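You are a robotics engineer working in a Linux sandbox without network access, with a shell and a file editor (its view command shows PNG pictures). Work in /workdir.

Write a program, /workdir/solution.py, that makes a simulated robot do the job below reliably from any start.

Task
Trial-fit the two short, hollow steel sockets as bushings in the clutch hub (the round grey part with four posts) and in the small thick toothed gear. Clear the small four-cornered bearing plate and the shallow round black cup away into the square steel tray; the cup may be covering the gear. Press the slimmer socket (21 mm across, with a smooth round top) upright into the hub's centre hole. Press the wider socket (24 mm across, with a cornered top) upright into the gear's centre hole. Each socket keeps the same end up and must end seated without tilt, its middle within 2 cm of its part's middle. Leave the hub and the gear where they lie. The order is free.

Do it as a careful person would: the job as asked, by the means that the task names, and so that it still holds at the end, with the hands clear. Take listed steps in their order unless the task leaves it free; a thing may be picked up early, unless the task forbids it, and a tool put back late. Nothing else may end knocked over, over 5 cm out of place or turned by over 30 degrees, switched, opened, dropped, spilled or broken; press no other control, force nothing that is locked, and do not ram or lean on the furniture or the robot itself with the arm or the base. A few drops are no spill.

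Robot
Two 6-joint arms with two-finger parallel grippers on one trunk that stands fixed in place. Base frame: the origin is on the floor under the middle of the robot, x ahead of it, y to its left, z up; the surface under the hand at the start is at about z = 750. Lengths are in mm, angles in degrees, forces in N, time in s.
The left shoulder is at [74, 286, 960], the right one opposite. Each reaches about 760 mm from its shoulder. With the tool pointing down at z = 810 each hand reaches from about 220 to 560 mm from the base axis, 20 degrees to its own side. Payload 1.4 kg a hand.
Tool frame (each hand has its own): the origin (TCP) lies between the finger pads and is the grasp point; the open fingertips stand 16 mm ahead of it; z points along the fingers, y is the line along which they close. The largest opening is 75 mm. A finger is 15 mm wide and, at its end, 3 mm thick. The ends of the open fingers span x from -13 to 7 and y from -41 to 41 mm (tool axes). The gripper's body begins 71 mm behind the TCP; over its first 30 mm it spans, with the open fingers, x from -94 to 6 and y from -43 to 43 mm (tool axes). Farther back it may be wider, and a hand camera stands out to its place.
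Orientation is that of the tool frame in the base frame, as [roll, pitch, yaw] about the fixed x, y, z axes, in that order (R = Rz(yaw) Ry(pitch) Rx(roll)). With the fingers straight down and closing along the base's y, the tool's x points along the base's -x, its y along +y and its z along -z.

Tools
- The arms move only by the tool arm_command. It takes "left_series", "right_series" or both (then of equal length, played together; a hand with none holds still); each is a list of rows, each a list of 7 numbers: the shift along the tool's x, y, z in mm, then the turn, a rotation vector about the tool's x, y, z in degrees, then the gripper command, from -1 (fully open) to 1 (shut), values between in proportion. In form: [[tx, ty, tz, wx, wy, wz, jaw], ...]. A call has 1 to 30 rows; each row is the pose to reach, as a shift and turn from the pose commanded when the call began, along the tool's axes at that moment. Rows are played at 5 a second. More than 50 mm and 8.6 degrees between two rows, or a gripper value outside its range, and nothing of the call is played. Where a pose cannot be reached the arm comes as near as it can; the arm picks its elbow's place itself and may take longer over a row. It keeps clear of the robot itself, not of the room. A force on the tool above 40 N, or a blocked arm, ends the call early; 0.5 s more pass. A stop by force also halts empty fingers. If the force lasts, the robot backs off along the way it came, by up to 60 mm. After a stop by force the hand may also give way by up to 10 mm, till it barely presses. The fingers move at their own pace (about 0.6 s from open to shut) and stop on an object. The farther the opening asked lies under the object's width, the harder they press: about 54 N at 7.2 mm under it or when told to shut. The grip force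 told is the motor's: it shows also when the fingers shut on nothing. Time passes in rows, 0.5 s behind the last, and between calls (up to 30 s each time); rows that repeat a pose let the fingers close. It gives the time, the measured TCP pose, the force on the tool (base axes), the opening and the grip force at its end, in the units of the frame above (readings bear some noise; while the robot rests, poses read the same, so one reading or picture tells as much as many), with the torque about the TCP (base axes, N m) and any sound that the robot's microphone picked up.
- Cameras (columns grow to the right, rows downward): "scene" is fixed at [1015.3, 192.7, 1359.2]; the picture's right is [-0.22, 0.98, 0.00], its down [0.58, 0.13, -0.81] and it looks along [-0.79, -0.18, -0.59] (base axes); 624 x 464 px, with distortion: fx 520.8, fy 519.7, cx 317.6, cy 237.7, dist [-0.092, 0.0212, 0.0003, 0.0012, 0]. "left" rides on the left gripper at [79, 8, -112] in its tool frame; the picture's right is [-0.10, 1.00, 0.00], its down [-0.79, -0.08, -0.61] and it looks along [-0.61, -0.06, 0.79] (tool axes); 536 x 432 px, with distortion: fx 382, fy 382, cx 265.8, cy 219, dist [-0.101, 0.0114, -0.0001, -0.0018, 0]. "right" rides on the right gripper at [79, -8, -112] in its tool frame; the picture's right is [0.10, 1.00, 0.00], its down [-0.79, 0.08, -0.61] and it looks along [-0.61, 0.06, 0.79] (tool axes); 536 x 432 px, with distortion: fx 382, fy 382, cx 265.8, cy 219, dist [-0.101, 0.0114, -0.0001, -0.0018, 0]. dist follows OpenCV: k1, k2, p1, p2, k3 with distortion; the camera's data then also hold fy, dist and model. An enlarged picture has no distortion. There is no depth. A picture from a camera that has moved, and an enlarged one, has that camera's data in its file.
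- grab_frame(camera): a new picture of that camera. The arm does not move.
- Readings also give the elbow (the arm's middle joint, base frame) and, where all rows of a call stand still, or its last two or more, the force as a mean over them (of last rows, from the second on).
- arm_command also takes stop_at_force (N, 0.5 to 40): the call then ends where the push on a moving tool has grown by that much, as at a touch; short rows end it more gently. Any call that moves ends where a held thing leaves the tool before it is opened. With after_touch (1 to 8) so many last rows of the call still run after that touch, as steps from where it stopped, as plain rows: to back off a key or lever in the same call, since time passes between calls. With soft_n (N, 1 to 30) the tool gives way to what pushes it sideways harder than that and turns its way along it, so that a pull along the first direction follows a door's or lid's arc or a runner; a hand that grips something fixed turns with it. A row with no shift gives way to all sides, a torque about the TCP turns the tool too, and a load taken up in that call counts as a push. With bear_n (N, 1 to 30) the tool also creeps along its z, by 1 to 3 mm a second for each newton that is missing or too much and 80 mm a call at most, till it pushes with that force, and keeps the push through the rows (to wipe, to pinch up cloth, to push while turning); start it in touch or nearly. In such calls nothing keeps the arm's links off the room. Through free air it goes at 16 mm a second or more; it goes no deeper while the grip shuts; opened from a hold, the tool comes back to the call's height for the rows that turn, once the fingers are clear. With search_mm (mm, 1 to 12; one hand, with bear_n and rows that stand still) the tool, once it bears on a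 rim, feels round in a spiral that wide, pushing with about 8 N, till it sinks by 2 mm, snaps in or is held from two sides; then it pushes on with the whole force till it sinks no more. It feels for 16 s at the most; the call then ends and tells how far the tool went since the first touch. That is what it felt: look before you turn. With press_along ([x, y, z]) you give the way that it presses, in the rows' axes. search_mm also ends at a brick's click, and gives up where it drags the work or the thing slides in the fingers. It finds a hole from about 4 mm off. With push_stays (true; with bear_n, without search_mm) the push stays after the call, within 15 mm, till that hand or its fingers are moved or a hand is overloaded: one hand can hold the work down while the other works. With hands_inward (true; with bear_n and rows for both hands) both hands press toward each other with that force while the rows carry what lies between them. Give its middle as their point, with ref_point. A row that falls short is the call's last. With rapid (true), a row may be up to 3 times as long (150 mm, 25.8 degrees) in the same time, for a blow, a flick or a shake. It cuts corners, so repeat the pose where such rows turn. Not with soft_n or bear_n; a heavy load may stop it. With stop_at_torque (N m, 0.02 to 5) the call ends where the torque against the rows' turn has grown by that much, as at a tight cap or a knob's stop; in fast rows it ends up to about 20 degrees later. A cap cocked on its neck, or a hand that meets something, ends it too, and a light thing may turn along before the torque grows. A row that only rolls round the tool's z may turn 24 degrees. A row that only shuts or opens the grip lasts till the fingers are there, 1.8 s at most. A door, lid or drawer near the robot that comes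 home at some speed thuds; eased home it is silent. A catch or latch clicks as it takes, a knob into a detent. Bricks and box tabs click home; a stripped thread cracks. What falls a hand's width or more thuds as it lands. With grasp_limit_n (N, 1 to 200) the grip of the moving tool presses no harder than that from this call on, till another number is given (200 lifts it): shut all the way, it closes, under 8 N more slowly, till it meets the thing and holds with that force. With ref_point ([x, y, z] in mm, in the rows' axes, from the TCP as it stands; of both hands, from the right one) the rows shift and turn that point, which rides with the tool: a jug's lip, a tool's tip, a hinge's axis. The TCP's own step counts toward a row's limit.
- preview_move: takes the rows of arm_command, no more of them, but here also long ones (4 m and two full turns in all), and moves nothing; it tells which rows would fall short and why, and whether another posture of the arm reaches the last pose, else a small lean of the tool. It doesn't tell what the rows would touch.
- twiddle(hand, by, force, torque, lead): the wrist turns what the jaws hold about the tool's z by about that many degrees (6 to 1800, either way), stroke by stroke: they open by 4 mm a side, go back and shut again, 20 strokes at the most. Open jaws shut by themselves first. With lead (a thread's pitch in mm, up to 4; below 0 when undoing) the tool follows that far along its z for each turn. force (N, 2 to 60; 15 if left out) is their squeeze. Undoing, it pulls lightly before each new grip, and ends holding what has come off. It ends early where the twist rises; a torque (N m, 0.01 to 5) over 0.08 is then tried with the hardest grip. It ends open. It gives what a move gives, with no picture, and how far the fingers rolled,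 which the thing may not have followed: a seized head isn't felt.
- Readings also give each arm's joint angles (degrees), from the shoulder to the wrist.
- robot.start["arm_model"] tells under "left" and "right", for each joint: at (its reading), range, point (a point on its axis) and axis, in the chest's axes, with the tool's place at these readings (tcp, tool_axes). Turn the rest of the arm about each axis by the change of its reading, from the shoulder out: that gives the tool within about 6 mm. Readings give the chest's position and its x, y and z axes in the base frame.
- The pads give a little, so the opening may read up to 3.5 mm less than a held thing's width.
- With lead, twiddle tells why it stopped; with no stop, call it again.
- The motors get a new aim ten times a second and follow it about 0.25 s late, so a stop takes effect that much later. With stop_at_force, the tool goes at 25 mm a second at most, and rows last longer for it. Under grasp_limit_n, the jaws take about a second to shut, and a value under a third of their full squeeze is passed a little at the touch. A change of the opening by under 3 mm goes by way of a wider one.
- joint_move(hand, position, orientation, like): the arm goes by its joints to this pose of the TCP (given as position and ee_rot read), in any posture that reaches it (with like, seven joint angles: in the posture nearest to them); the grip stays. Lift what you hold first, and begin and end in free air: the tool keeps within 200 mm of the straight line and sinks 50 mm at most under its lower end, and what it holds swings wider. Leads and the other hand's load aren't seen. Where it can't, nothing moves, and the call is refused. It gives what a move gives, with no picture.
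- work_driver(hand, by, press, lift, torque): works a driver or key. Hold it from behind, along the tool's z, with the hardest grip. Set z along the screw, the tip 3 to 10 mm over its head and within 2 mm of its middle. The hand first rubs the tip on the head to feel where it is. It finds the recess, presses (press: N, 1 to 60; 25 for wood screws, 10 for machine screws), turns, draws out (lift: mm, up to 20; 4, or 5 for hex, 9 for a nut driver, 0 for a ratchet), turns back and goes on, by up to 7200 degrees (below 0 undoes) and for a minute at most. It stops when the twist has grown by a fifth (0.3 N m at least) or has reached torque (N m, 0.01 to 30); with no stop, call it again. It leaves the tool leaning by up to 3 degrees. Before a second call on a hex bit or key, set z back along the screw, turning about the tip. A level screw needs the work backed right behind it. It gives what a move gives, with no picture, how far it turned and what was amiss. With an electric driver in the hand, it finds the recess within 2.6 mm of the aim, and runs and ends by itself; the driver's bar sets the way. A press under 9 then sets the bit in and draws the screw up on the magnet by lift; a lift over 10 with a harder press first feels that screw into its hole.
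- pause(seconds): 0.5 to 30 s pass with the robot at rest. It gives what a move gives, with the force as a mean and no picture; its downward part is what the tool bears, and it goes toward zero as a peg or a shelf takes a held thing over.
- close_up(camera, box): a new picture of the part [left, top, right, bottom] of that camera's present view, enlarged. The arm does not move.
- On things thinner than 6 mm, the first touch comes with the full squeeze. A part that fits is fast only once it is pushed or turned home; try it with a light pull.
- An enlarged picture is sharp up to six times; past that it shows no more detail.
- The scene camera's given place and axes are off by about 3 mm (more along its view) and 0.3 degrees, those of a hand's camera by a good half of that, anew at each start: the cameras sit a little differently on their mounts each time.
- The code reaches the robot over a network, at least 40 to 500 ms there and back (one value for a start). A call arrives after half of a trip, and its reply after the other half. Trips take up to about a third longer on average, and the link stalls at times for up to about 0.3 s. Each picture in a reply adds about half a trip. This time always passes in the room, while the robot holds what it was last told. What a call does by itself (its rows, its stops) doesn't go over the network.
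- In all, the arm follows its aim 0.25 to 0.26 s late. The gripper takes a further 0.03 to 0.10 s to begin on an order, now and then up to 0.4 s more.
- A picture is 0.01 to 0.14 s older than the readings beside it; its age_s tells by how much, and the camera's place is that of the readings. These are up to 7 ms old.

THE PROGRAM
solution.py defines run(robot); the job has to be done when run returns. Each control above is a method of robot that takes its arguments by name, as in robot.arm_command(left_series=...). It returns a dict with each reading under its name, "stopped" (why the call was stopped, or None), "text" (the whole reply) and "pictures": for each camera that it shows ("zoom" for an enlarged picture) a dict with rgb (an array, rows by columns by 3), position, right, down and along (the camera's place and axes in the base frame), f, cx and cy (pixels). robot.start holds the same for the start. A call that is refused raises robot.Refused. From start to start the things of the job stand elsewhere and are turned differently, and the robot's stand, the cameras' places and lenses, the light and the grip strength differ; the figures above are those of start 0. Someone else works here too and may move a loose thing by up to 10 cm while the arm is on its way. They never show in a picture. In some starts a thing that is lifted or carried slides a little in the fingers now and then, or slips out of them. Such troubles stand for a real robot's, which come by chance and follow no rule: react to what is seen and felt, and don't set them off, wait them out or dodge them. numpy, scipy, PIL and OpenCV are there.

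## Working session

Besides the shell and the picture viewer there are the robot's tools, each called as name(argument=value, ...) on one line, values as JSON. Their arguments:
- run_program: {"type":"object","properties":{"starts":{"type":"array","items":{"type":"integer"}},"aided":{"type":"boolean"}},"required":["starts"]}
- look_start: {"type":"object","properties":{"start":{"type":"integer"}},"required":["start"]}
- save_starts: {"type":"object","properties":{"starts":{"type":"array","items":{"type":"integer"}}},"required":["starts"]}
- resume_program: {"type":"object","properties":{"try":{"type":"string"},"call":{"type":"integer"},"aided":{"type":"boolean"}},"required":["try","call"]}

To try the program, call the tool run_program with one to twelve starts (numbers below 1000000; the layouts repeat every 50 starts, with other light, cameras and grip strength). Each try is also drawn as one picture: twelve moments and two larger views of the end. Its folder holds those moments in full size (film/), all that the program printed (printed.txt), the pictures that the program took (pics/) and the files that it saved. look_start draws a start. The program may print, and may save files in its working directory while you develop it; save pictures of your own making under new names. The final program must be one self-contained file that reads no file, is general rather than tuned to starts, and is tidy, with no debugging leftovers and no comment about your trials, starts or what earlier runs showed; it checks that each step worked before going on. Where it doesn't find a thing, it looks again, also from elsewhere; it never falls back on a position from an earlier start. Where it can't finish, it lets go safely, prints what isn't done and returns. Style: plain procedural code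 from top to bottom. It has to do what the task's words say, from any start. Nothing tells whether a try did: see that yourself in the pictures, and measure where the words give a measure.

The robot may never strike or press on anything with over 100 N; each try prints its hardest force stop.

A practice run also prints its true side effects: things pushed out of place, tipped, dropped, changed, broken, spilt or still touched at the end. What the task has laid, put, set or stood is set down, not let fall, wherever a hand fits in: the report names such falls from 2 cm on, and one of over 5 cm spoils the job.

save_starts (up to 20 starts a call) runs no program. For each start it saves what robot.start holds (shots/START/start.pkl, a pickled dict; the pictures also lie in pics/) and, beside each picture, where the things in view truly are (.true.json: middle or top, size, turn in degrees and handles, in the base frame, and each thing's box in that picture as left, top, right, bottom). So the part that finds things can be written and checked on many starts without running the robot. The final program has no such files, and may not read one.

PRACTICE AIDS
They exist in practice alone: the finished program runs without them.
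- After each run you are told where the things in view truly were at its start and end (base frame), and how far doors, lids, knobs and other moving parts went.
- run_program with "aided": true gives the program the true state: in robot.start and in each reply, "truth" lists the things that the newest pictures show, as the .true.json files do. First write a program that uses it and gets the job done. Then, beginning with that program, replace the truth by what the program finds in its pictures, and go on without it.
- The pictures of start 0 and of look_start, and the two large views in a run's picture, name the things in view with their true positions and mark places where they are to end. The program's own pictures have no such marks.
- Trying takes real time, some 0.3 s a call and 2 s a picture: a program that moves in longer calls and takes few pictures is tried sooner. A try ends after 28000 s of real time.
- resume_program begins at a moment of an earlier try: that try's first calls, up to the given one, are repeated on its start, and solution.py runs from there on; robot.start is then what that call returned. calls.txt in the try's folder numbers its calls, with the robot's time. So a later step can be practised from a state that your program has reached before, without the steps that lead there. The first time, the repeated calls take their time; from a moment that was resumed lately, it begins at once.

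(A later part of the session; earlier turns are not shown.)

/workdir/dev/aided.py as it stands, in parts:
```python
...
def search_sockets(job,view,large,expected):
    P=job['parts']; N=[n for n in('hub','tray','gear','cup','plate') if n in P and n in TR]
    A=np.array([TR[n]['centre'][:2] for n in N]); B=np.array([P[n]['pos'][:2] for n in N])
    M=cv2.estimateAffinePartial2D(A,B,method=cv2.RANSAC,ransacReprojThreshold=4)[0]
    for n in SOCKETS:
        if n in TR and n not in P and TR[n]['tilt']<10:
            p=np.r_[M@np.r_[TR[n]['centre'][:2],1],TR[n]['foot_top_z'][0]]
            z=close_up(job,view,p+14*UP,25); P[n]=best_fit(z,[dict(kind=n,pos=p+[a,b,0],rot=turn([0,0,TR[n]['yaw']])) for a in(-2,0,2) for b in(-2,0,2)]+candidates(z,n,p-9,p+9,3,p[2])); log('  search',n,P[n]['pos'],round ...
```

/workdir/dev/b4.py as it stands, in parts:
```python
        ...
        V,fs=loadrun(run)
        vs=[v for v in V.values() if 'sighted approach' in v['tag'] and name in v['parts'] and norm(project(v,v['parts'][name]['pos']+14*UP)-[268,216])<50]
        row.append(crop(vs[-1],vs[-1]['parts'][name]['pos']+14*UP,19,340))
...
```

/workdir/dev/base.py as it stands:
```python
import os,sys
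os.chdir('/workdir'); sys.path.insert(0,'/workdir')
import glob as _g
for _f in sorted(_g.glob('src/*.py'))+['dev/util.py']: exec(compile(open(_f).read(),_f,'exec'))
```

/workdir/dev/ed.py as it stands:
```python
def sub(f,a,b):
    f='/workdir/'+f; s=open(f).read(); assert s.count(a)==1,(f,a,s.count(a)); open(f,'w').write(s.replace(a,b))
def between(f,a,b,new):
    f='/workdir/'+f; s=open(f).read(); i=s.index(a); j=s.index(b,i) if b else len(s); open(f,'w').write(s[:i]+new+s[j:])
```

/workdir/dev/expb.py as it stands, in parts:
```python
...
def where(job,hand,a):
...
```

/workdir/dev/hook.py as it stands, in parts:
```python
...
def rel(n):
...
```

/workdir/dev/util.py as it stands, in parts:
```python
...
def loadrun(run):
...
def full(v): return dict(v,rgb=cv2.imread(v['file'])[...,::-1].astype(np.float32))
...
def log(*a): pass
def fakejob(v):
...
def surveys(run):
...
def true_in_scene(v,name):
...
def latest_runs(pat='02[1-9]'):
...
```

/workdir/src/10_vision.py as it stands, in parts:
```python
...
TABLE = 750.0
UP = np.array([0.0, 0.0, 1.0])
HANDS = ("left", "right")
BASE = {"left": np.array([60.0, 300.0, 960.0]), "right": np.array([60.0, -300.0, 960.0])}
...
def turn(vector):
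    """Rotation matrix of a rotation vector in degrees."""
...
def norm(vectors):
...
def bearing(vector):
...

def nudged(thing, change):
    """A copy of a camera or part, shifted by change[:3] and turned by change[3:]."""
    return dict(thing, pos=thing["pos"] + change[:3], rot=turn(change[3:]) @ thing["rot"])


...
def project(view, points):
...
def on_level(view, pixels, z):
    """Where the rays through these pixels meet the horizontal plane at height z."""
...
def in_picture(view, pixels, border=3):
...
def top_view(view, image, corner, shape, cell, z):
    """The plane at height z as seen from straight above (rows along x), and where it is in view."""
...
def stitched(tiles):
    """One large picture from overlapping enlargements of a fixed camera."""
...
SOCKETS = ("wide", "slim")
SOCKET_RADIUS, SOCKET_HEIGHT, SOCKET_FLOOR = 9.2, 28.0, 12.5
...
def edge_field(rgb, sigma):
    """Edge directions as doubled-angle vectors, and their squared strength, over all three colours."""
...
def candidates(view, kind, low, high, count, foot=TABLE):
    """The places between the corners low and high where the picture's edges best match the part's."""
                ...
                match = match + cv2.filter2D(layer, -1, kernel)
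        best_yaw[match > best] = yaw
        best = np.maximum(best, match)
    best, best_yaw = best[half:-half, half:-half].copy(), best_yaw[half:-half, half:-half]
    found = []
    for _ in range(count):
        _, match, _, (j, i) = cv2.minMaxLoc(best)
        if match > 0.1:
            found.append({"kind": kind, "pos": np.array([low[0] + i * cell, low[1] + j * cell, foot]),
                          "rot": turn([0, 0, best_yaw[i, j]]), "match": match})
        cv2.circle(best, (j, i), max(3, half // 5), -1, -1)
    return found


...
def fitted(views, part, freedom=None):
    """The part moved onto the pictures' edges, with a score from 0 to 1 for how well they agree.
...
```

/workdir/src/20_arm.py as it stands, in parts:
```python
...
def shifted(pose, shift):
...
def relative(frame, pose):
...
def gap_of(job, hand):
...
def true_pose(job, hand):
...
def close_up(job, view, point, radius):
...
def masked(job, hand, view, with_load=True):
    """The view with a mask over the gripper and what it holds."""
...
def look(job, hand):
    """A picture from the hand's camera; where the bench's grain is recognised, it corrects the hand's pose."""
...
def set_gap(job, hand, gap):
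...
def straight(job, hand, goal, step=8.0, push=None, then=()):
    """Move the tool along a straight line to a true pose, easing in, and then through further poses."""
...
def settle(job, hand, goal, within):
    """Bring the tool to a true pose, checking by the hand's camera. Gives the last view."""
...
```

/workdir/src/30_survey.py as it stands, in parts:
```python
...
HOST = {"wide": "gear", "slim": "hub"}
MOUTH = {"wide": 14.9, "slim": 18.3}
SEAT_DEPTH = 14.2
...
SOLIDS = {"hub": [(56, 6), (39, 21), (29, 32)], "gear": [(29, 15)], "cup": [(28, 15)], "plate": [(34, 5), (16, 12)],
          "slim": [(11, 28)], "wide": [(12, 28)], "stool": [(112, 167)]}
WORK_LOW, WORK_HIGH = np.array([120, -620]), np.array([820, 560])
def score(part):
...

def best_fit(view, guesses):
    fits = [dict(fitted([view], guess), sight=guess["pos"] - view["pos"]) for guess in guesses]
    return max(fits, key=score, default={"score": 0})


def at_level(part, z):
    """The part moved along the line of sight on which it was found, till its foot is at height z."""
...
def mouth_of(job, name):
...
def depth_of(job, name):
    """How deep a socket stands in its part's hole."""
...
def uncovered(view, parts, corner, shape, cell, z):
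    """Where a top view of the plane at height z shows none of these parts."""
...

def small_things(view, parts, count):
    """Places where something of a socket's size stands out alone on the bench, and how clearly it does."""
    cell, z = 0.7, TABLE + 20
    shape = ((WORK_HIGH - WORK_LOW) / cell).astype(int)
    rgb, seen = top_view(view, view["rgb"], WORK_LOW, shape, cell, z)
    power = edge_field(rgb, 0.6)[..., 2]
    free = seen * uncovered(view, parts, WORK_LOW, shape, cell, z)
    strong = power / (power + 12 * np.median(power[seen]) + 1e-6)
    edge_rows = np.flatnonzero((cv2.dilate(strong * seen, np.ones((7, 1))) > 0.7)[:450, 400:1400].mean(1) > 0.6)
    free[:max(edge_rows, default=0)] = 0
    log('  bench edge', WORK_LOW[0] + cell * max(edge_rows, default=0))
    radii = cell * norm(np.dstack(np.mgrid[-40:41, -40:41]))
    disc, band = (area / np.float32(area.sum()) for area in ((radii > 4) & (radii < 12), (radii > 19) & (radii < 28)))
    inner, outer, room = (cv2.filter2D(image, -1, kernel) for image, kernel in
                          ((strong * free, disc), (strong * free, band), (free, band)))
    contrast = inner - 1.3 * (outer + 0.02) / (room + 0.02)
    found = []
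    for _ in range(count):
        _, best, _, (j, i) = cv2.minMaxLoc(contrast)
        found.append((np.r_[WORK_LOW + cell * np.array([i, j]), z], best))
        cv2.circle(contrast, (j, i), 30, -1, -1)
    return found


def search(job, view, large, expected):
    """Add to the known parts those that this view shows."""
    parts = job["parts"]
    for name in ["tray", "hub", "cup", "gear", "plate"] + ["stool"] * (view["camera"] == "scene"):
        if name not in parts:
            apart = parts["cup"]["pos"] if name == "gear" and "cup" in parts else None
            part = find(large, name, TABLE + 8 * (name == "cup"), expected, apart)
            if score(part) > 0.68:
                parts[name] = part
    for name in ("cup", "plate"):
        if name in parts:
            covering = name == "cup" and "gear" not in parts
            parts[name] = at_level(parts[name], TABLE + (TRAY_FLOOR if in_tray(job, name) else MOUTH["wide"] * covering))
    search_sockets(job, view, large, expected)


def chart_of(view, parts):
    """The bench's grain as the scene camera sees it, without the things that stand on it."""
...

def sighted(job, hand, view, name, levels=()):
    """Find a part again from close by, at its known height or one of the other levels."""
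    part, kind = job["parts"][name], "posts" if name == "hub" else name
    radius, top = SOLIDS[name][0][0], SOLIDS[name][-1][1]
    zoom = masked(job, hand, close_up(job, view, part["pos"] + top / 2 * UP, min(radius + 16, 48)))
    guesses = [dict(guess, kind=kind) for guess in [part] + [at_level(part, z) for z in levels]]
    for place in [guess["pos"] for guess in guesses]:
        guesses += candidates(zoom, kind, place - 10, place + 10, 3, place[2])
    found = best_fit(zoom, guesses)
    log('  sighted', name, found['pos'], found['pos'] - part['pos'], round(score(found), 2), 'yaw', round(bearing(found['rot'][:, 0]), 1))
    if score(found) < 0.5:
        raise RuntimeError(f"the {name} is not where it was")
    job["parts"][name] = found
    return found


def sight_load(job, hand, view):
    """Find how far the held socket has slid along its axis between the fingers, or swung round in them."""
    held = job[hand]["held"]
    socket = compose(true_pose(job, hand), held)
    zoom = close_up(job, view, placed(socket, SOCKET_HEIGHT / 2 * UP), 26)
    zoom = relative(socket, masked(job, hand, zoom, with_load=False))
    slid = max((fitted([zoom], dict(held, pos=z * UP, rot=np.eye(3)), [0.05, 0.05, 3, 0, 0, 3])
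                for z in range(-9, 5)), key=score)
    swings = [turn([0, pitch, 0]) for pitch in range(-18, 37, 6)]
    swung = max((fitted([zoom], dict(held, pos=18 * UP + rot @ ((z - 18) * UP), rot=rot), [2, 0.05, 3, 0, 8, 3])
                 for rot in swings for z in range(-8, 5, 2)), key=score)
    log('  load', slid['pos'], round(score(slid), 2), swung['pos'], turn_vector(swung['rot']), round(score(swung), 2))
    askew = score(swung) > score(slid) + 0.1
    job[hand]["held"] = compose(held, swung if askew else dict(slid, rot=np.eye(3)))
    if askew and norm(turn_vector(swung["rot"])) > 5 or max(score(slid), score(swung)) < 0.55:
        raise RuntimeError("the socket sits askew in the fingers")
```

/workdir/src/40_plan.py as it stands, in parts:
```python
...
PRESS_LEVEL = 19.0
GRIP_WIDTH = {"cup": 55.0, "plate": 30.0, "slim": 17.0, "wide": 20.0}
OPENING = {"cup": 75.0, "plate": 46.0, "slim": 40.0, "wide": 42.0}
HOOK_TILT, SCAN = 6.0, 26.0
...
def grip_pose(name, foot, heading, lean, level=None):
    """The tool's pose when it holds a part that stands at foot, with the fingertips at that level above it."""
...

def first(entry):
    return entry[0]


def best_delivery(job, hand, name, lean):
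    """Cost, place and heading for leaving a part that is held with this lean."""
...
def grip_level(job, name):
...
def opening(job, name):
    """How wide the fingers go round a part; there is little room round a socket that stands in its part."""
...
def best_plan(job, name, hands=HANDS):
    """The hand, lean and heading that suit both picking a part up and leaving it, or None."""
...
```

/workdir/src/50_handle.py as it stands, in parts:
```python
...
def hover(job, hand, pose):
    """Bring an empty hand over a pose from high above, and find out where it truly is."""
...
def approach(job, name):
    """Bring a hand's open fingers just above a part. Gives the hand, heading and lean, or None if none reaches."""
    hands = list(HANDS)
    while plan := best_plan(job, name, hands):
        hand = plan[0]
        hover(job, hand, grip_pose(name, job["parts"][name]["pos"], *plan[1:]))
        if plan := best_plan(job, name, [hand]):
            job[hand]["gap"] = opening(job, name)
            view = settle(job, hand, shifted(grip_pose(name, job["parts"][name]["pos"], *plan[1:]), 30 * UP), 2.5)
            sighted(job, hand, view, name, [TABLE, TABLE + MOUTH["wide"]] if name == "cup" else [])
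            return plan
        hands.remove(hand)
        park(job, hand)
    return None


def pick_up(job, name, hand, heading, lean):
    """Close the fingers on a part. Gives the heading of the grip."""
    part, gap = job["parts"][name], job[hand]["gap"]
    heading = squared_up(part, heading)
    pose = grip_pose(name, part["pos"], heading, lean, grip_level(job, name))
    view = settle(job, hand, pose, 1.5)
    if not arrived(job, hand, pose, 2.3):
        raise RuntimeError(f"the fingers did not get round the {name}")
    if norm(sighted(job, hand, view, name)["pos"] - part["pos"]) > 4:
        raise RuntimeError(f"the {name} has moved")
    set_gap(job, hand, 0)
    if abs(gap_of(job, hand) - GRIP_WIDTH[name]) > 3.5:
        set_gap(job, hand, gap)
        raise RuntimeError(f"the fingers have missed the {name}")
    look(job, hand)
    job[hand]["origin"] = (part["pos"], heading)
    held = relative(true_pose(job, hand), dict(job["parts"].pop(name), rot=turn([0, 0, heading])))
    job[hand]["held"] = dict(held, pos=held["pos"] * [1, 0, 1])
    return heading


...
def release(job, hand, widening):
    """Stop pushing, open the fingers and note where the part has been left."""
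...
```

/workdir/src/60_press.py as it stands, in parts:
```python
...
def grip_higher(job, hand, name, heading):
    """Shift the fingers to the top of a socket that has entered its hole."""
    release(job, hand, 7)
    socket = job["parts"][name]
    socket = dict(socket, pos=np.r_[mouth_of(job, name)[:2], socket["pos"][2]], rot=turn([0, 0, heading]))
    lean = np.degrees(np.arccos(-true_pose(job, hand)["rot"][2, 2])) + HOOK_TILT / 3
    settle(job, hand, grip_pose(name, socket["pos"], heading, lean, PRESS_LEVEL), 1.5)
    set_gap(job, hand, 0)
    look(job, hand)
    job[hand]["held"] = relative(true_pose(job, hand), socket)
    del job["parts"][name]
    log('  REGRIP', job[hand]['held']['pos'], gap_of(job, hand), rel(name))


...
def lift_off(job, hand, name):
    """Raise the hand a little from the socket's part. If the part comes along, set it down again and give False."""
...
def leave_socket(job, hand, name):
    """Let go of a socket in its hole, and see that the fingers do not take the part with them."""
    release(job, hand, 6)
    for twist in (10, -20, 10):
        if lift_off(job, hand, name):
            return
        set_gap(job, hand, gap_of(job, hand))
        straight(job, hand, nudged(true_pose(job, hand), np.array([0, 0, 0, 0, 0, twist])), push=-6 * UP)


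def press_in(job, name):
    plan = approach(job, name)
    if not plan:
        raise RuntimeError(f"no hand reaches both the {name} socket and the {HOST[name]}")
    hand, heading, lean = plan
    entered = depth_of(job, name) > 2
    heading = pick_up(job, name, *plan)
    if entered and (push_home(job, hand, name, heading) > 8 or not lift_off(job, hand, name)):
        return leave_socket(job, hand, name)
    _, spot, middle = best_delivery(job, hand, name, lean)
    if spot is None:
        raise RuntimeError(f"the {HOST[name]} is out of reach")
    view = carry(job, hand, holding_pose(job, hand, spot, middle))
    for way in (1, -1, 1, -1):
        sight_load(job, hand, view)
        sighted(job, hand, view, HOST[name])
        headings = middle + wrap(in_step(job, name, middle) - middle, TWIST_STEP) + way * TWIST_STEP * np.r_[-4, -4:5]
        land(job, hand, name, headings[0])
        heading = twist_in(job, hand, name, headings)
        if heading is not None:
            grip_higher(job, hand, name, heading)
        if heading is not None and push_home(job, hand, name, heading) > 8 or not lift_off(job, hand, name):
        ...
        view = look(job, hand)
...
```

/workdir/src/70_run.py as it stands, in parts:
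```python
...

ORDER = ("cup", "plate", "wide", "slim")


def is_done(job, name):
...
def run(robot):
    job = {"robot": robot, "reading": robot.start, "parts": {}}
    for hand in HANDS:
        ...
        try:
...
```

```bash
cd /workdir && cat dev/b2.py dev/b5.py dev/b6.py dev/b7.py; ls runs | tail -40; df -h /workdir | tail -1
```

```text
exec(open('/workdir/dev/base.py').read())
for run in sorted(os.path.basename(r) for r in glob.glob('runs/028_*')+glob.glob('runs/026_start[01]*')):
    V,fs=loadrun(run)
    for k,v in V.items():
        if 'sight_load' not in v['tag']: continue
        h=v['tag'].split()[1]; job=fakejob(v); held=job[h]['held']; name=held['kind']
        a=held['rot'][:,2]; y=unit(np.array([0,1,0])-a*a[1]); held=dict(held,rot=np.c_[np.cross(y,a),y,a])
        socket=compose(true_pose(job,h),held)
        zoom=relative(socket,masked(job,h,full(v),False)); t=time.time()
        A=max((fitted([zoom],dict(held,pos=z*UP,rot=np.eye(3)),[0.05,0.05,3,0,0,3]) for z in range(-8,5)),key=score)
        G=[dict(held,pos=20*UP+turn([0,p,0])@((z-20)*UP),rot=turn([0,p,0])) for p in range(-12,31,6) for z in range(-8,5,2)]
        fr=[2,0.05,3,0,8,3]
        B=max((fitted([zoom],g,fr) for g in G),key=score); B=fitted([zoom],B,fr)
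        tl=lambda F:np.degrees(np.arccos(compose(socket,F)['rot'][2,2]))
        zz=lambda F:placed(compose(socket,F),14*UP)[2]-v['truth'][name]['centre'][2]
        print(run[:3],run[9:],name,'true',v['truth'][name]['tilt'],'| %.2f t%.0f dz%.1f'%(score(A),tl(A),zz(A)),'| %.2f t%.0f dz%.1f x%.1f p%.0f'%(score(B),tl(B),zz(B),B['pos'][0],turn_vector(B['rot'])[1]))
print(time.time()-t)
exec(open('/workdir/dev/base.py').read())
rows=[]
for run in latest_runs():
    S,V=surveys(run); view=stitched([full(v) for v in S[0]])
    Z=[v for v in V.values() if 'search_sockets' in v['tag']][:2]
    if len(Z)<2: continue
    parts={k:p for k,p in Z[0]['parts'].items() if k not in SOCKETS}
    cell, z = 0.7, TABLE + 22
    shape = ((WORK_HIGH - WORK_LOW) / cell).astype(int)
    rgb, seen = top_view(view, view["rgb"], WORK_LOW, shape, cell, z)
    power = edge_field(rgb, 0.6)[..., 2]; coarse=edge_field(rgb, 1.5)[..., 2]
    free = seen * uncovered(view, parts, WORK_LOW, shape, cell, z)
    grid=WORK_LOW+cell*np.dstack(np.indices(shape))
    near=(free>0)&(norm(grid-parts['hub']['pos'][:2])<130)
    usual=np.median(power[near]); usualc=np.median(coarse[near])
    strong = power / (power + 12 * usual)
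    radii = cell * norm(np.dstack(np.mgrid[-45:46, -45:46]))
    disc, band = (area / np.float32(area.sum()) for area in ((radii > 6) & (radii < 12), (radii > 19) & (radii < 31)))
    inner, outer, room = (cv2.filter2D(image, -1, kernel) for image, kernel in ((strong * free, disc), (strong * free, band), (free, band)))
    outer=(outer+0.02)/(room+0.02); contrast = inner - 1.3*outer
    for k in range(25):
        _, best, _, (j, i) = cv2.minMaxLoc(contrast); cv2.circle(contrast, (j, i), 30, -1, -1); p=grid[i,j]
        d={n:norm(true_in_scene(Z[0],n)[:2]-p) for n in SOCKETS}; n=min(d,key=d.get)
        sl=np.s_[max(i-60,0):i+60,max(j-60,0):j+60]; r=norm(grid[sl]-p); m=(r>19)&(r<40)&(free[sl]>0)
        col=lambda c:np.log(c[...,0]+1)-np.log(c[...,2]+1)
        q=np.r_[p,TABLE]; reach=min(norm(p-b[:2]) for b in BASE.values())
        if reach>700 and d[n]>12: continue
        F=[score(best_fit(view,candidates(view,kk,q-6,q+6,2)+[dict(kind=kk,pos=q,rot=turn([0,0,a])) for a in (0,20,40)])) for kk in SOCKETS]
        rows.append([int(run[9:]),(1+SOCKETS.index(n))*(d[n]<12),*p,reach,k,inner[i,j],outer[i,j],np.sqrt(np.percentile(coarse[sl][m],50)/usualc),np.median(col(rgb[sl][m]))-np.median(col(rgb[near])),*F])
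np.save('v/blobs.npy',np.array(rows))
exec(open('/workdir/dev/base.py').read())
rows=[]
for run in ('026_start5','027_start0','029_start22'):
    S,V=surveys(run); large=stitched([full(v) for v in S[0]])
    cell=0.7; shape=((WORK_HIGH-WORK_LOW)/cell).astype(int)
    rgb,seen=top_view(large,large['rgb'],WORK_LOW,shape,cell,TABLE+14)
    g=np.sqrt(edge_field(rgb,0.6)[...,2])
    a=(255*(rgb[...,::-1]*seen[...,None]/255)**0.7).astype(np.uint8); b=np.dstack([(g*2500).clip(0,255).astype(np.uint8)]*3)
    rows.append(cv2.resize(np.hstack([a,b]),None,fx=0.4,fy=0.4,interpolation=cv2.INTER_AREA)); print(np.median(g))
cv2.imwrite('v/b6.png',np.vstack(rows))
exec(open('/workdir/dev/base.py').read())
def in_hole(view,name,mouth):
    guesses=[{"kind":name,"pos":mouth-depth*UP,"rot":turn([0,0,yaw]),"sunk":SEAT_DEPTH+1} for depth in np.arange(0,15,1.4) for yaw in range(0,60,12)]
    return sorted((fitted([view],g,[0.3,0.3,3,0,0,5]) for g in guesses),key=score,reverse=True)
ims=[]
for run in [os.path.basename(r) for r in sorted(glob.glob('runs/029_*'))]:
    V,fs=loadrun(run); done=set()
    for k,v in V.items():
        if not v['tag'].startswith('look'): continue
        h=v['tag'].split()[1]
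        for name in SOCKETS:
            if v['held'][h] or HOST[name] not in v['parts'] or name not in v['parts']: continue
            job=fakejob(v); m=mouth_of(job,name); T=v['truth']
            if norm(v['tools'][h]['pos']-m)>45 or norm(np.subtract(T[name]['centre'],T[HOST[name]]['centre'])[:2])>3: continue
            d=m[2]-(T[name]['centre'][2]-14)
            if (name,round(d)) in done: continue
            done.add((name,round(d))); w=masked(job,h,full(v)); t=time.time(); F=in_hole(w,name,m)
            alt=next(f for f in F if abs(f['pos'][2]-F[0]['pos'][2])>3)
            print(run[9:],name,'true %.1f fit %.1f s%.2f y%d alt %.1f %.2f'%(d,m[2]-F[0]['pos'][2],score(F[0]),wrap(yaw_of(F[0])-T[name]['yaw'],60),m[2]-alt['pos'][2],score(alt)))
            ims.append(draw(w,F[0],230))
print(time.time()-t); cv2.imwrite('v/b7.png',np.vstack([np.hstack(ims[:6]),np.hstack(ims[6:12])]))
024_start4
025_start1
026_start0
026_start1
026_start12
026_start14
026_start23
026_start4
026_start5
026_start8
027_start0
027_start10
027_start13
027_start14
027_start21
027_start27
027_start28
027_start3
027_start31
027_start8
028_start11
028_start15
028_start16
028_start17
028_start18
028_start19
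028_start20
028_start22
028_start24
028_start6
028_start7
028_start9
029_start11
029_start16
029_start18
029_start19
029_start22
029_start24
029_start26
029_start29
/dev/vda        252G  5.5G   76G   7% /
```

```bash
cd /workdir && cat > dev/c1.py <<'EOF'
exec(open('/workdir/dev/base.py').read())
# class discrimination on hand-camera close-ups; in-hole score on empty hosts
def in_hole(view,name,mouth):
    guesses=[{"kind":name,"pos":mouth-depth*UP,"rot":turn([0,0,yaw]),"sunk":SEAT_DEPTH+1} for depth in np.arange(0,15,1.4) for yaw in range(0,60,12)]
    return max((fitted([view],g,[0.3,0.3,3,0,0,5]) for g in guesses),key=score)
out={}
for run in [os.path.basename(r) for r in sorted(glob.glob('runs/02[789]_*'))]:
    V,fs=loadrun(run); ks=sorted(V); seen=set()
    for i,k in enumerate(ks[:-1]):
        v=V[k]
        if 'sighted' not in v['tag']: continue
        h=v['tag'].split()[1]; job=fakejob(v); w=masked(job,h,full(v))
        c=np.array(w['rgb'].shape[1::-1])/2
        cand={n:norm(project(w,p['pos']+SOLIDS[n][-1][1]/2*UP)-c) for n,p in v['parts'].items() if n in SOLIDS}
        name=min(cand,key=cand.get); where=v['tag'].split()[4]
        if name in SOCKETS and v['truth'][name]['foot_top_z'][0]<752 and where in('approach','pick_up'):
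            p=v['parts'][name]['pos']; S=[]
            for kind in (name,SOCKETS[1-SOCKETS.index(name)]):
                S.append(score(best_fit(w,candidates(w,kind,p-10,p+10,3,p[2]))))
            out.setdefault((name,where),[]).append(S)
        if name in('hub','gear') and where=='press_in' and name not in seen:
            seen.add(name); s='slim' if name=='hub' else 'wide'; m=V[ks[i+1]]['parts'][name]['pos']+MOUTH[s]*UP
            f=in_hole(w,s,m); out.setdefault((name,'empty'),[]).append([score(f),m[2]-f['pos'][2]])
for k,a in out.items(): print(k); print(np.array(a).T)
EOF
time python dev/c1.py
```

```text
('slim', 'approach')
[[0.79 0.85 0.81 0.81 0.87 0.82 0.08 0.8  0.   0.84 0.77 0.17 0.81 0.79 0.84 0.84 0.83 0.83 0.79 0.78 0.82 0.75 0.76 0.78 0.79 0.84 0.84 0.83 0.82 0.79 0.77 0.9  0.4 ]
 [0.57 0.61 0.62 0.57 0.62 0.57 0.05 0.59 0.12 0.63 0.56 0.08 0.6  0.62 0.62 0.63 0.61 0.6  0.6  0.54 0.61 0.53 0.49 0.61 0.6  0.6  0.62 0.6  0.59 0.62 0.56 0.65 0.45]]
('slim', 'pick_up')
[[0.79 0.87 0.81 0.85 0.85 0.82 0.83 0.86 0.78 0.87 0.82 0.89 0.84 0.84 0.88 0.85 0.81 0.83 0.81 0.79 0.85 0.86 0.82 0.86 0.87 0.86 0.88 0.78 0.91]
 [0.6  0.6  0.6  0.58 0.62 0.61 0.6  0.64 0.56 0.59 0.59 0.64 0.62 0.61 0.65 0.63 0.58 0.61 0.53 0.53 0.63 0.6  0.57 0.63 0.65 0.62 0.66 0.56 0.71]]
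('hub', 'empty')
[[ 0.18  0.31  0.44  0.42  0.29  0.22  0.5   0.51  0.25  0.44  0.23  0.35  0.18  0.55  0.49  0.45  0.2   0.36  0.37  0.47  0.47  0.38  0.    0.56  0.42  0.16  0.31  0.09]
 [ 6.96  8.24  4.72  8.65 14.19 13.24  7.91  8.75  7.33  6.5   6.55 11.46  5.29  7.83  8.38  7.7  15.16  9.7   8.22 -0.    5.42  7.54  0.    5.78  6.38 14.1  11.17 11.03]]
('wide', 'approach')
[[0.81 0.68 0.69 0.3  0.78 0.73 0.72 0.72 0.82 0.78 0.73 0.7  0.78 0.72 0.81 0.71 0.7  0.1  0.75 0.1  0.7  0.76 0.71 0.8 ]
 [0.61 0.52 0.53 0.31 0.63 0.58 0.55 0.56 0.63 0.58 0.58 0.54 0.58 0.59 0.64 0.51 0.56 0.   0.59 0.12 0.58 0.61 0.59 0.6 ]]
('wide', 'pick_up')
[[0.79 0.71 0.66 0.79 0.78 0.76 0.75 0.81 0.8  0.76 0.72 0.75 0.71 0.81 0.77 0.76 0.64 0.76 0.79 0.75 0.78]
 [0.67 0.58 0.53 0.69 0.62 0.63 0.58 0.66 0.63 0.66 0.6  0.64 0.58 0.69 0.59 0.61 0.64 0.62 0.63 0.64 0.61]]
('gear', 'empty')
[[ 0.    0.29  0.    0.    0.    0.32  0.    0.    0.37  0.21  0.2   0.    0.17  0.    0.    0.    0.    0.    0.    0.  ]
 [ 0.   16.99  0.    0.    0.   11.49  0.    0.   13.95 14.48 14.01  0.   14.7   0.    0.    0.    0.    0.    0.    0.  ]]
real	1m3.380s
user	0m56.276s
sys	0m1.009s
```

```bash
cd /workdir && sed -i "s#glob.glob('runs/028_\*')+glob.glob('runs/026_start\[01\]\*')#glob.glob('runs/029_*')+glob.glob('runs/028_start2*')+glob.glob('runs/028_start18')#" dev/b2.py && time python dev/b2.py
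```

```text
028 18 wide true 1 | 0.82 t0 dz0.0 | 0.82 t2 dz1.0 x-0.4 p-2
028 18 wide true 20 | 0.64 t0 dz-3.2 | 0.82 t20 dz-0.3 x-8.9 p21
028 18 wide true 26 | 0.66 t5 dz-3.2 | 0.82 t26 dz0.3 x-9.2 p21
028 18 wide true 27 | 0.63 t5 dz-3.7 | 0.83 t27 dz-0.2 x-9.3 p21
028 18 wide true 1 | 0.77 t1 dz0.6 | 0.78 t2 dz1.3 x-0.0 p-3
028 18 slim true 0 | 0.87 t0 dz0.1 | 0.84 t5 dz-1.5 x0.7 p5
028 20 wide true 0 | 0.81 t0 dz-0.2 | 0.84 t1 dz-0.2 x0.1 p-0
028 22 wide true 1 | 0.83 t0 dz0.9 | 0.83 t4 dz1.4 x1.2 p-4
028 22 slim true 1 | 0.85 t1 dz0.3 | 0.79 t4 dz-3.5 x2.0 p4
028 24 wide true 1 | 0.75 t0 dz0.4 | 0.78 t0 dz-0.8 x1.3 p-0
028 24 slim true 1 | 0.83 t1 dz-0.1 | 0.89 t1 dz-1.5 x2.1 p1
029 11 wide true 1 | 0.81 t1 dz0.2 | 0.82 t1 dz-0.8 x0.7 p0
029 11 slim true 1 | 0.87 t0 dz-0.3 | 0.83 t4 dz-2.8 x2.0 p5
029 16 wide true 0 | 0.84 t0 dz-0.0 | 0.85 t0 dz-0.4 x0.5 p-0
029 16 slim true 1 | 0.85 t1 dz-0.1 | 0.86 t5 dz-2.9 x1.4 p5
029 18 wide true 0 | 0.83 t0 dz0.9 | 0.86 t1 dz-0.0 x1.1 p-1
029 18 slim true 0 | 0.86 t0 dz0.5 | 0.90 t2 dz-0.4 x0.9 p2
029 19 wide true 3 | 0.83 t3 dz0.2 | 0.85 t3 dz-0.5 x1.0 p-0
029 19 wide true 6 | 0.83 t6 dz-0.3 | 0.83 t5 dz-0.3 x0.2 p-1
029 19 wide true 6 | 0.82 t6 dz-0.1 | 0.85 t6 dz-1.2 x1.0 p0
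029 19 slim true 0 | 0.85 t1 dz0.3 | 0.84 t1 dz-0.0 x0.5 p0
029 22 wide true 0 | 0.84 t0 dz-0.1 | 0.84 t6 dz-1.0 x-0.4 p6
029 22 wide true 1 | 0.78 t1 dz1.7 | 0.84 t1 dz1.0 x0.9 p-2
029 22 slim true 0 | 0.87 t0 dz-0.0 | 0.79 t3 dz0.2 x-0.5 p3
029 24 wide true 0 | 0.85 t0 dz-0.4 | 0.84 t0 dz-0.3 x-0.1 p-0
029 24 wide true 0 | 0.75 t1 dz2.0 | 0.82 t3 dz0.6 x1.6 p-3
029 24 slim true 1 | 0.86 t1 dz0.2 | 0.76 t4 dz-0.9 x1.0 p3
029 26 wide true 1 | 0.85 t1 dz0.1 | 0.85 t0 dz-0.6 x0.5 p-0
029 26 slim true 2 | 0.78 t0 dz0.8 | 0.79 t4 dz-2.6 x2.8 p4
029 29 wide true 0 | 0.85 t0 dz-0.1 | 0.88 t5 dz-1.8 x0.7 p5
1.304593563079834
real	0m37.415s
user	0m34.904s
sys	0m0.126s
```

```bash
cd /workdir && grep -l "left the tool" runs/0*/log.txt | while read f; do echo $f; grep -B3 -A2 "EXTRA.*left the tool" $f | cut -c1-150 | grep -v look; done 2>/dev/null | tail -60
```

```text
runs/022_start1/log.txt
      TRUE cup [450.0, 44.0, 811.0] -86.0 0 [804.0, 819.0]
      TRUE gear [451.0, 44.0, 797.0] -87.0 0 [789.0, 804.0]
    #55 t63 l 10 [450.3, 80.4, 832.6] F [-1.1, 1.5, 0.3] gap 0.0 42.7  EXTRA {'stopped': 'stopped in row 5 (left hand): the held thing left the tool; 
      TRUE cup [515.0, 11.0, 761.0] 126.0 6 [751.0, 771.0]
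      TRUE gear [417.0, 55.0, 757.0] -10.0 0 [750.0, 765.0]
runs/028_start18/log.txt
    #99 t130 l 5 [645.5, 68.8, 825.1] F [4.9, -1.7, -2.4] gap 29.3 56.3   
      TRUE plate [649.0, 69.0, 804.0] -91.0 0 [798.0, 810.0]
    #101 t133 l 11 [582.8, 103.1, 829.6] F [-4.4, 2.0, 0.7] gap 0.0 44.2  EXTRA {'stopped': 'stopped in row 10 (left hand): the held thing left the to
      TRUE plate [615.0, 94.0, 759.0] -85.0 5 [749.0, 769.0]
TROUBLE the left arm was stopped: stopped in row 10 (left hand): the held thing left the tool; the commanded pose is now the measured one
runs/028_start20/log.txt
    #102 t125 r 12 [584.6, 35.0, 830.8] F [6.7, 4.7, -2.5] gap 29.3 50.3   
      TRUE plate [591.0, 33.0, 807.0] -72.0 1 [800.0, 814.0]
    #104 t128 r 12 [536.8, 83.2, 836.0] F [-3.9, -3.2, -0.7] gap 0.0 37.8  EXTRA {'stopped': 'stopped in row 9 (right hand): the held thing left the t
      TRUE plate [569.0, 52.0, 756.0] -68.0 0 [750.0, 762.0]
TROUBLE the right arm was stopped: stopped in row 9 (right hand): the held thing left the tool; the commanded pose is now the measured one
--
    #301 t360 r 3 [395.5, -160.6, 786.4] F [0.1, 0.4, 1.3] gap 16.9 49.9   
      TRUE slim [399.0, -160.0, 764.0] 39.0 1 [750.0, 778.0]
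    #303 t364 r 10 [393.7, -161.5, 827.8] F [-0.2, 0.3, 0.4] gap 0.0 38.5  EXTRA {'stopped': 'stopped in row 10 (right hand): the held thing left the 
      TRUE slim [387.0, -132.0, 759.0] -163.0 90 [745.0, 772.0]
TROUBLE the right arm was stopped: stopped in row 10 (right hand): the held thing left the tool; the commanded pose is now the measured one
runs/029_start16/log.txt
    #39 t54 l 6 [409.5, -101.5, 819.7] F [2.6, -1.7, -2.1] gap 54.8 58.5   
      TRUE cup [410.0, -109.0, 804.0] -90.0 0 [796.0, 811.0]
    #41 t57 l 12 [409.8, -58.1, 827.6] F [-6.4, 6.7, 0.0] gap 0.0 44.9  EXTRA {'stopped': 'stopped in row 7 (left hand): the held thing left the tool;
      TRUE cup [408.0, -100.0, 772.0] -87.0 0 [765.0, 779.0]
TROUBLE the left arm was stopped: stopped in row 7 (left hand): the held thing left the tool; the commanded pose is now the measured one
```

```bash
cd /workdir && cat > dev/c2.py <<'EOF'
exec(open('/workdir/dev/base.py').read())
def in_hole(view,name,mouth):
    guesses=[{"kind":name,"pos":mouth-depth*UP,"rot":turn([0,0,yaw]),"sunk":SEAT_DEPTH+1} for depth in np.arange(0,15,3.5) for yaw in range(0,60,12)]
    return max((fitted([view],g,[0.3,0.3,3,0,0,5]) for g in guesses),key=score)
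out={}; ims=[]
for run in [os.path.basename(r) for r in sorted(glob.glob('runs/02[789]_*'))]:
    S,V=surveys(run)
    for s in S[1:]:
        if len(s)<16: continue
        view=stitched([full(v) for v in s]); T=s[-1]['truth']
        nxt=[v for k,v in V.items() if k>s[-1]['pic']]
        if not nxt: continue
        P=nxt[0]['parts']
        for n in SOCKETS:
            if HOST[n] not in P or HOST[n] not in T: continue
            inside=norm(np.subtract(T[n]['centre'],T[HOST[n]]['centre'])[:2])<4
            key=(n,inside,run)
            if key in out: continue
            f=in_hole(view,n,P[HOST[n]]['pos']+MOUTH[n]*UP); out[key]=score(f)
for n in SOCKETS:
    for i in (False,True): print(n,i,np.sort([v for k,v in out.items() if k[:2]==(n,i)]))
EOF
time python dev/c2.py
```

```text
wide False [0.12 0.26 0.27 0.28 0.29 0.32 0.35 0.62 0.62 0.64 0.64 0.68 0.69 0.69 0.72 0.72 0.72 0.75 0.75 0.82]
wide True [0.65 0.67 0.7  0.73 0.73 0.74 0.79 0.79 0.79 0.79 0.79 0.8  0.89]
slim False [0.48 0.49 0.5  0.51 0.52 0.54 0.54 0.59 0.62 0.63 0.65 0.66 0.67 0.68 0.68 0.71 0.73 0.74 0.75 0.75 0.76 0.8  0.81]
slim True [0.77 0.77 0.79 0.79 0.81 0.82 0.83 0.83 0.83 0.84 0.84 0.84 0.85 0.85 0.85 0.85 0.86 0.86 0.86 0.87 0.87 0.87 0.87 0.89 0.89 0.9  0.9 ]
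real	2m28.812s
user	2m18.194s
sys	0m22.109s
```

```bash
cd /workdir && cp -r src src_bak2 && cat > /tmp/e1.py <<'EOF'
exec(open('/workdir/dev/ed.py').read())
between('src/30_survey.py','def small_things(','def search(job','''def small_things(view, parts):
    """Places where something of a socket's size stands out, each with a doubt that it stands alone on the bench."""
    cell, z = 0.7, TABLE + 18
    shape = ((WORK_HIGH - WORK_LOW) / cell).astype(int)
    grid = WORK_LOW + cell * np.dstack(np.indices(shape))
    rgb, seen = top_view(view, view["rgb"], WORK_LOW, shape, cell, z)
    free = seen * uncovered(view, parts, WORK_LOW, shape, cell, z)
    fine, coarse = (edge_field(rgb, sigma)[..., 2] + 1e-9 for sigma in (0.6, 1.5))
    looks = np.dstack([np.log(coarse) / 2, 3 * np.log((rgb[..., 0] + 1) / (rgb[..., 2] + 1))])
    distance = np.where(free > 0, norm(grid - parts["hub"]["pos"][:2]), np.inf)
    bench = distance < distance.min() + 75
    strong = free * fine / (fine + 12 * np.median(fine[bench]))
    radii = cell * norm(np.dstack(np.mgrid[-45:46, -45:46]))
    disc, band = (area / np.float32(area.sum()) for area in (abs(radii - 9) < 3, abs(radii - 25) < 6))
    clutter = (cv2.filter2D(strong, -1, band) + 0.02) / (cv2.filter2D(free, -1, band) + 0.02)
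    reach = np.min([norm(grid - base[:2]) for base in BASE.values()], 0)
    contrast = (cv2.filter2D(strong, -1, disc) - 1.3 * clutter - (reach > 700)).astype(np.float32)
    found = []
    for _ in range(16):
        j, i = cv2.minMaxLoc(contrast)[3]
        cv2.circle(contrast, (j, i), 30, -2, -1)
        around = (free > 0) & (abs(norm(grid - grid[i, j]) - 30) < 11)
        if around.any():
            unlike_bench = (np.median(looks[bench], 0) - np.median(looks[around], 0) - [0.1, 0.24]).clip(0, 0.5).sum()
            doubt = unlike_bench + 3 * max(clutter[i, j] - 0.17, 0) + max(reach[i, j] - 560, 0) / 300
            found.append((np.r_[grid[i, j], z], doubt))
    return found


def trust(job, name, place):
    """What looks from close by have said for or against this socket being at this place."""
    value = 0.0
    for spot, kind in job["notes"]:
        if norm((spot - place)[:2]) < 8:
            value = 0.3 if kind == name else min(value, 0) - 0.3
    return value


def socket_options(job, view, place, doubt):
    """Each socket as fitted at this place, with a rank for how likely it is to be there."""
    foot = on_level(view, project(view, place), TABLE + SOCKET_HEIGHT / 2)[0]
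    fits = [best_fit(view, candidates(view, name, foot - 9, foot + 9, 3)) for name in SOCKETS]
    return [(score(fit) - doubt + trust(job, fit["kind"], fit["pos"]), fit) for fit in fits if score(fit) > 0]


def search_sockets(job, view, large, expected):
    """Choose the likeliest places for the two sockets. One that is not seen on the bench is sought in its hole."""
    parts = job["parts"]
    things = sorted(small_things(large, parts), key=lambda thing: -max(map(first, socket_options(job, large, *thing)), default=0))
    options = [option for place, doubt in things[:4]
               for option in socket_options(job, close_up(job, view, place, 25), place, doubt)]
    for name in SOCKETS:
        if HOST[name] in parts:
            mouth = mouth_of(job, name)
            known = name in expected and "sunk" in expected[name] and norm((expected[name]["pos"] - mouth)[:2]) < 4
            socket = expected[name] if known else {"kind": name, "pos": mouth - SEAT_DEPTH / 2 * UP, "rot": np.eye(3)}
            options.append((0.42 + trust(job, name, mouth), socket))
    log('  options', [(round(r, 2), s['kind'], s['pos'][:2].round()) for r, s in options])
    pairs = [(a + b, (one, other)) for a, one in options for b, other in options
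             if (one["kind"], other["kind"]) == SOCKETS and min(a, b) > 0.2 and norm(one["pos"] - other["pos"]) > 15]
    singles = [(rank, (socket,)) for rank, socket in options if rank > 0.2]
    for socket in max(pairs + singles + [(0, ())], key=first)[1]:
        parts.setdefault(socket["kind"], socket)


''')
sub('src/30_survey.py','''    search_sockets(job, view, large, expected)


def chart_of''','''    if "hub" in parts:
        search_sockets(job, view, large, expected)


def chart_of''')
sub('src/40_plan.py','''def first(entry):
    return entry[0]


''','')
sub('src/30_survey.py','''def best_fit(view''','''def first(entry):
    return entry[0]


def best_fit(view''')
between('src/30_survey.py','def sighted(','def sight_load(','''def sight_in_hole(job, hand, view, name):
    """Find from close by how deep a socket stands in its part's hole."""
    job["parts"].pop(name)
    sighted(job, hand, view, HOST[name])
    mouth = mouth_of(job, name)
    zoom = masked(job, hand, close_up(job, view, mouth + 12 * UP, 30))
    guesses = [{"kind": name, "pos": mouth - depth * UP, "rot": turn([0, 0, yaw]), "sunk": SEAT_DEPTH + 1}
               for depth in np.linspace(0, SEAT_DEPTH, 11) for yaw in range(0, 60, 12)]
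    found = max((fitted([zoom], guess, [0.3, 0.3, 3, 0.5, 0.5, 5]) for guess in guesses), key=score)
    log('  INHOLE', found['pos'] - mouth, round(score(found), 2), rel(name))
    job["notes"].append((mouth, name if score(found) > 0.58 else None))
    if score(found) <= 0.58:
        raise RuntimeError(f"the {name} socket does not stand in the {HOST[name]}")
    job["parts"][name] = found
    return found


def sighted(job, hand, view, name, anew=False):
    """Find a part again from close by. anew also questions the cup's height, and which socket it is."""
    if name in SOCKETS and depth_of(job, name) > -3:
        return sight_in_hole(job, hand, view, name)
    part, kind = job["parts"][name], "posts" if name == "hub" else name
    radius, top = SOLIDS[name][0][0], SOLIDS[name][-1][1]
    zoom = masked(job, hand, close_up(job, view, part["pos"] + top / 2 * UP, min(radius + 16, 48)))
    guesses = [dict(part, kind=kind)]
    if anew and name == "cup":
        guesses += [at_level(part, z) for z in (TABLE, TABLE + MOUTH["wide"])]
    if anew and name in SOCKETS:
        guesses = [dict(part, kind=other) for other in SOCKETS]
    for guess in list(guesses):
        guesses += candidates(zoom, guess["kind"], guess["pos"] - 10, guess["pos"] + 10, 3, guess["pos"][2])
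    found = best_fit(zoom, guesses)
    log('  sighted', name, found['kind'], found['pos'], found['pos'] - part['pos'], round(score(found), 2), 'yaw', round(bearing(found['rot'][:, 0]), 1))
    if name in SOCKETS:
        job["notes"].append((part["pos"], found["kind"] if score(found) > 0.55 else None))
    if score(found) <= (0.55 if name in SOCKETS else 0.5) or found["kind"] != kind:
        raise RuntimeError(f"the {name} is not where it was thought to be")
    job["parts"][name] = found
    return found


''')
between('src/50_handle.py','''        hover(job, hand, grip_pose(name, job["parts"][name]["pos"], *plan[1:]))''','''            return plan''','''        hover(job, hand, grip_pose(name, foot, *plan[1:], level))
        if plan := best_plan(job, name, [hand]):
            job[hand]["gap"] = opening(job, name)
            view = settle(job, hand, shifted(grip_pose(name, foot, *plan[1:], level), 30 * UP), 2.5)
            sighted(job, hand, view, name, anew=True)
''')
sub('src/50_handle.py','''    hands = list(HANDS)
''','''    hands, foot, level = list(HANDS), job["parts"][name]["pos"], grip_level(job, name)
''')
sub('src/50_handle.py','''def pick_up(job''','''def shut_on(job, hand, name):
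    gap = job[hand]["gap"]
    set_gap(job, hand, 0)
    if abs(gap_of(job, hand) - GRIP_WIDTH[name]) > 3.5:
        set_gap(job, hand, gap)
        raise RuntimeError(f"the fingers have missed the {name}")
    look(job, hand)


def pick_up(job''')
sub('src/50_handle.py','''    set_gap(job, hand, 0)
    if abs(gap_of(job, hand) - GRIP_WIDTH[name]) > 3.5:
        set_gap(job, hand, gap)
        raise RuntimeError(f"the fingers have missed the {name}")
    look(job, hand)
    job[hand]["origin"]''','''    shut_on(job, hand, name)
    job[hand]["origin"]''')
sub('src/50_handle.py','''    part, gap = job["parts"][name], job[hand]["gap"]
''','''    part = job["parts"][name]
''')
between('src/60_press.py','''    release(job, hand, 7)''','''    log('  REGRIP''','''    release(job, hand, 8)
    socket = dict(sight_in_hole(job, hand, look(job, hand), name), rot=turn([0, 0, heading]), sunk=0)
    lean = np.degrees(np.arccos(-true_pose(job, hand)["rot"][2, 2])) + HOOK_TILT / 3
    settle(job, hand, grip_pose(name, socket["pos"], heading, lean, PRESS_LEVEL), 1.5)
    shut_on(job, hand, name)
    job[hand]["held"] = relative(true_pose(job, hand), socket)
    del job["parts"][name]
''')
sub('src/60_press.py','''        if lift_off(job, hand, name):
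            return
        set_gap(job, hand, gap_of(job, hand))
        straight(job, hand, nudged(true_pose(job, hand), np.array([0, 0, 0, 0, 0, twist])), push=-6 * UP)
''','''        if lift_off(job, hand, name):
            break
        set_gap(job, hand, gap_of(job, hand))
        straight(job, hand, nudged(true_pose(job, hand), np.array([0, 0, 0, 0, 0, twist])), push=-6 * UP)
    settle(job, hand, shifted(true_pose(job, hand), 12 * UP), 3)
    set_gap(job, hand, OPENING[name])
    sight_in_hole(job, hand, look(job, hand), name)
''')
sub('src/60_press.py','''    """Let go of a socket in its hole, and see that the fingers do not take the part with them."""''','''    """Let go of a socket in its hole without taking its part along, and see how deep it stands."""''')
sub('src/70_run.py','''ORDER = ("cup", "plate", "wide", "slim")
''','''ORDER = ("cup", "plate", "wide", "slim")
MOST_TRIES = 7
''')
sub('src/70_run.py','''"parts": {}}''','''"parts": {}, "notes": []}''')
EOF
python /tmp/e1.py && grep -n '"sunk"\|sunk=' src/*.py
```

```text
src/10_vision.py:257:        edges = edges[edges[:, 2] > part.get("sunk", 0)]
src/30_survey.py:136:            known = name in expected and "sunk" in expected[name] and norm((expected[name]["pos"] - mouth)[:2]) < 4
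src/30_survey.py:195:    guesses = [{"kind": name, "pos": mouth - depth * UP, "rot": turn([0, 0, yaw]), "sunk": SEAT_DEPTH + 1}
src/60_press.py:75:    socket = dict(sight_in_hole(job, hand, look(job, hand), name), rot=turn([0, 0, heading]), sunk=0)
```

```bash
cd /workdir && cat > /tmp/e2.py <<'EOF'
exec(open('/workdir/dev/ed.py').read())
sub('src/30_survey.py','''name in expected and "sunk" in expected[name] and norm''','''"sunk" in expected.get(name, ()) and norm''')
sub('src/60_press.py','''socket = dict(sight_in_hole(job, hand, look(job, hand), name), rot=turn([0, 0, heading]), sunk=0)''','''socket = standing(name, sight_in_hole(job, hand, look(job, hand), name)["pos"], heading)''')
sub('src/50_handle.py','''dict(job["parts"].pop(name), rot=turn([0, 0, heading])))''','''standing(name, job["parts"].pop(name)["pos"], heading))''')
sub('src/30_survey.py','''{"kind": name, "pos": mouth - SEAT_DEPTH / 2 * UP, "rot": np.eye(3)}''','''standing(name, mouth - SEAT_DEPTH / 2 * UP, 0)''')
sub('src/30_survey.py','''{"kind": name, "pos": mouth - depth * UP, "rot": turn([0, 0, yaw]), "sunk": SEAT_DEPTH + 1}''','''dict(standing(name, mouth - depth * UP, yaw), sunk=SEAT_DEPTH + 1)''')
sub('src/10_vision.py','''def nudged(thing''','''def standing(kind, foot, yaw):
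    return {"kind": kind, "pos": np.asarray(foot, float), "rot": turn([0, 0, yaw])}


def nudged(thing''')
sub('src/10_vision.py','''            found.append({"kind": kind, "pos": np.array([low[0] + i * cell, low[1] + j * cell, foot]),
                          "rot": turn([0, 0, best_yaw[i, j]]), "match": match})''','''            found.append(dict(standing(kind, [low[0] + i * cell, low[1] + j * cell, foot], best_yaw[i, j]), match=match))''')
EOF
python /tmp/e2.py && cat > dev/c3.py <<'EOF'
exec(open('/workdir/dev/base.py').read())
def log(*a):
    global L; L=a
runs=latest_runs()[int(sys.argv[1])::2]
for run in runs:
    S,V=surveys(run); large=stitched([full(v) for v in S[0]])
    Z=[v for v in V.values() if 'search_sockets' in v['tag']][:2]
    if len(Z)<2: continue
    def close_up(job,view,p,r):
        for z in Z:
            z=full(z)
            if in_picture(z,project(z,p),150): return z
        return large
    job={'parts':{k:p for k,p in Z[0]['parts'].items() if k not in SOCKETS},'notes':[]}
    t=time.time(); search_sockets(job,large,large,{})
    res=[(n,round(norm(true_in_scene(Z[0],n)[:2]-job['parts'][n]['pos'][:2]))) if n in job['parts'] else None for n in SOCKETS]
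    tp=[true_in_scene(Z[0],n)[:2] for n in SOCKETS]
    print(run,res,'%.1fs'%(time.time()-t),'true',[float(o[0]) for o in L[1] if min(norm(o[2]-p) for p in tp)<8],'false',max(o[0] for o in L[1][:-1] if min(norm(o[2]-p) for p in tp)>8))
EOF
python dev/c3.py 0 > /tmp/a.txt 2>&1 & python dev/c3.py 1 > /tmp/b.txt 2>&1; wait; cat /tmp/a.txt /tmp/b.txt
```

```text
027_start0 [None, ('slim', 145)] 5.2s true [] false 0.22
024_start2 [('wide', 0), ('slim', 1)] 5.2s true [0.65, 0.76, 0.64, 0.48] false 0.31
026_start4 [('wide', 0), ('slim', 0)] 5.4s true [0.83, 0.58, 0.66, 0.76] false 0.23
028_start6 [('wide', 1), ('slim', 1)] 5.6s true [0.52, 0.7, 0.57, 0.41] false 0.41
027_start8 [('wide', 320), ('slim', 321)] 5.7s true [0.92, 0.78, 0.62, 0.53] false 0.49
027_start10 [('wide', 0), ('slim', 0)] 5.5s true [0.54, 0.74, 0.59, 0.41] false 0.54
026_start12 [('wide', 1), ('slim', 1)] 5.8s true [0.7, 0.69, 0.73, 0.49] false 0.32
027_start14 [('wide', 1), ('slim', 1)] 5.0s true [0.67, 0.79, 0.69, 0.46] false 0.33
029_start16 [('wide', 0), ('slim', 0)] 5.2s true [0.58, 0.77, 0.65, 0.48] false 0.19
029_start18 [('wide', 1), ('slim', 1)] 5.5s true [0.79, 0.78, 0.62, 0.46] false 0.34
028_start20 [('wide', 0), ('slim', 0)] 5.6s true [0.52, 0.65, 0.71, 0.55] false 0.36
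029_start22 [('wide', 1), ('slim', 189)] 5.0s true [0.78, 0.5, 0.06, 0.31] false 0.01
029_start24 [('wide', 1), ('slim', 0)] 5.2s true [0.65, 0.79, 0.7, 0.47] false 0.17
027_start27 [('wide', 0), ('slim', 0)] 4.9s true [0.55, 0.35, 0.37, 0.46] false 0.27
029_start29 [('wide', 1), ('slim', 1)] 5.2s true [0.71, 0.49, 0.42, 0.58] false 0.23
026_start1 [('wide', 1), ('slim', 1)] 5.8s true [0.84, 0.75, 0.72, 0.51] false 0.35
027_start3 [('wide', 1), ('slim', 1)] 5.5s true [0.67, 0.79, 0.56, 0.45] false 0.39
026_start5 [('wide', 1), ('slim', 0)] 5.5s true [0.66, 0.77, 0.72, 0.54] false 0.44
028_start7 [('wide', 1), ('slim', 0)] 5.5s true [0.78, 0.58, 0.61, 0.76] false 0.26
028_start9 [('wide', 1), ('slim', 1)] 5.6s true [0.64, 0.74, 0.73, 0.52] false 0.48
029_start11 [('wide', 0), ('slim', 0)] 5.4s true [0.58, 0.72, 0.62, 0.4] false 0.46
027_start13 [('wide', 0), ('slim', 1)] 5.8s true [0.65, 0.79, 0.58, 0.45] false 0.3
028_start15 [('wide', 0), ('slim', 1)] 5.0s true [0.63, 0.77, 0.62, 0.41] false 0.04
028_start17 [('wide', 1), ('slim', 1)] 5.3s true [0.66, 0.77, 0.63, 0.46] false 0.3
029_start19 [('wide', 1), ('slim', 1)] 5.6s true [0.66, 0.75, 0.65, 0.45] false 0.46
027_start21 [('wide', 0), ('slim', 0)] 5.4s true [0.58, 0.71, 0.68, 0.46] false 0.35
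026_start23 [('wide', 1), ('slim', 2)] 5.4s true [0.89, 0.79, 0.69, 0.51] false 0.54
029_start26 [('wide', 0), ('slim', 0)] 5.3s true [0.72, 0.55, 0.61, 0.65] false 0.32
027_start28 [('wide', 1), ('slim', 1)] 5.1s true [0.69, 0.75, 0.69, 0.38] false 0.27
027_start31 [('wide', 294), ('slim', 0)] 4.8s true [0.6, 0.75] false 0.4
```

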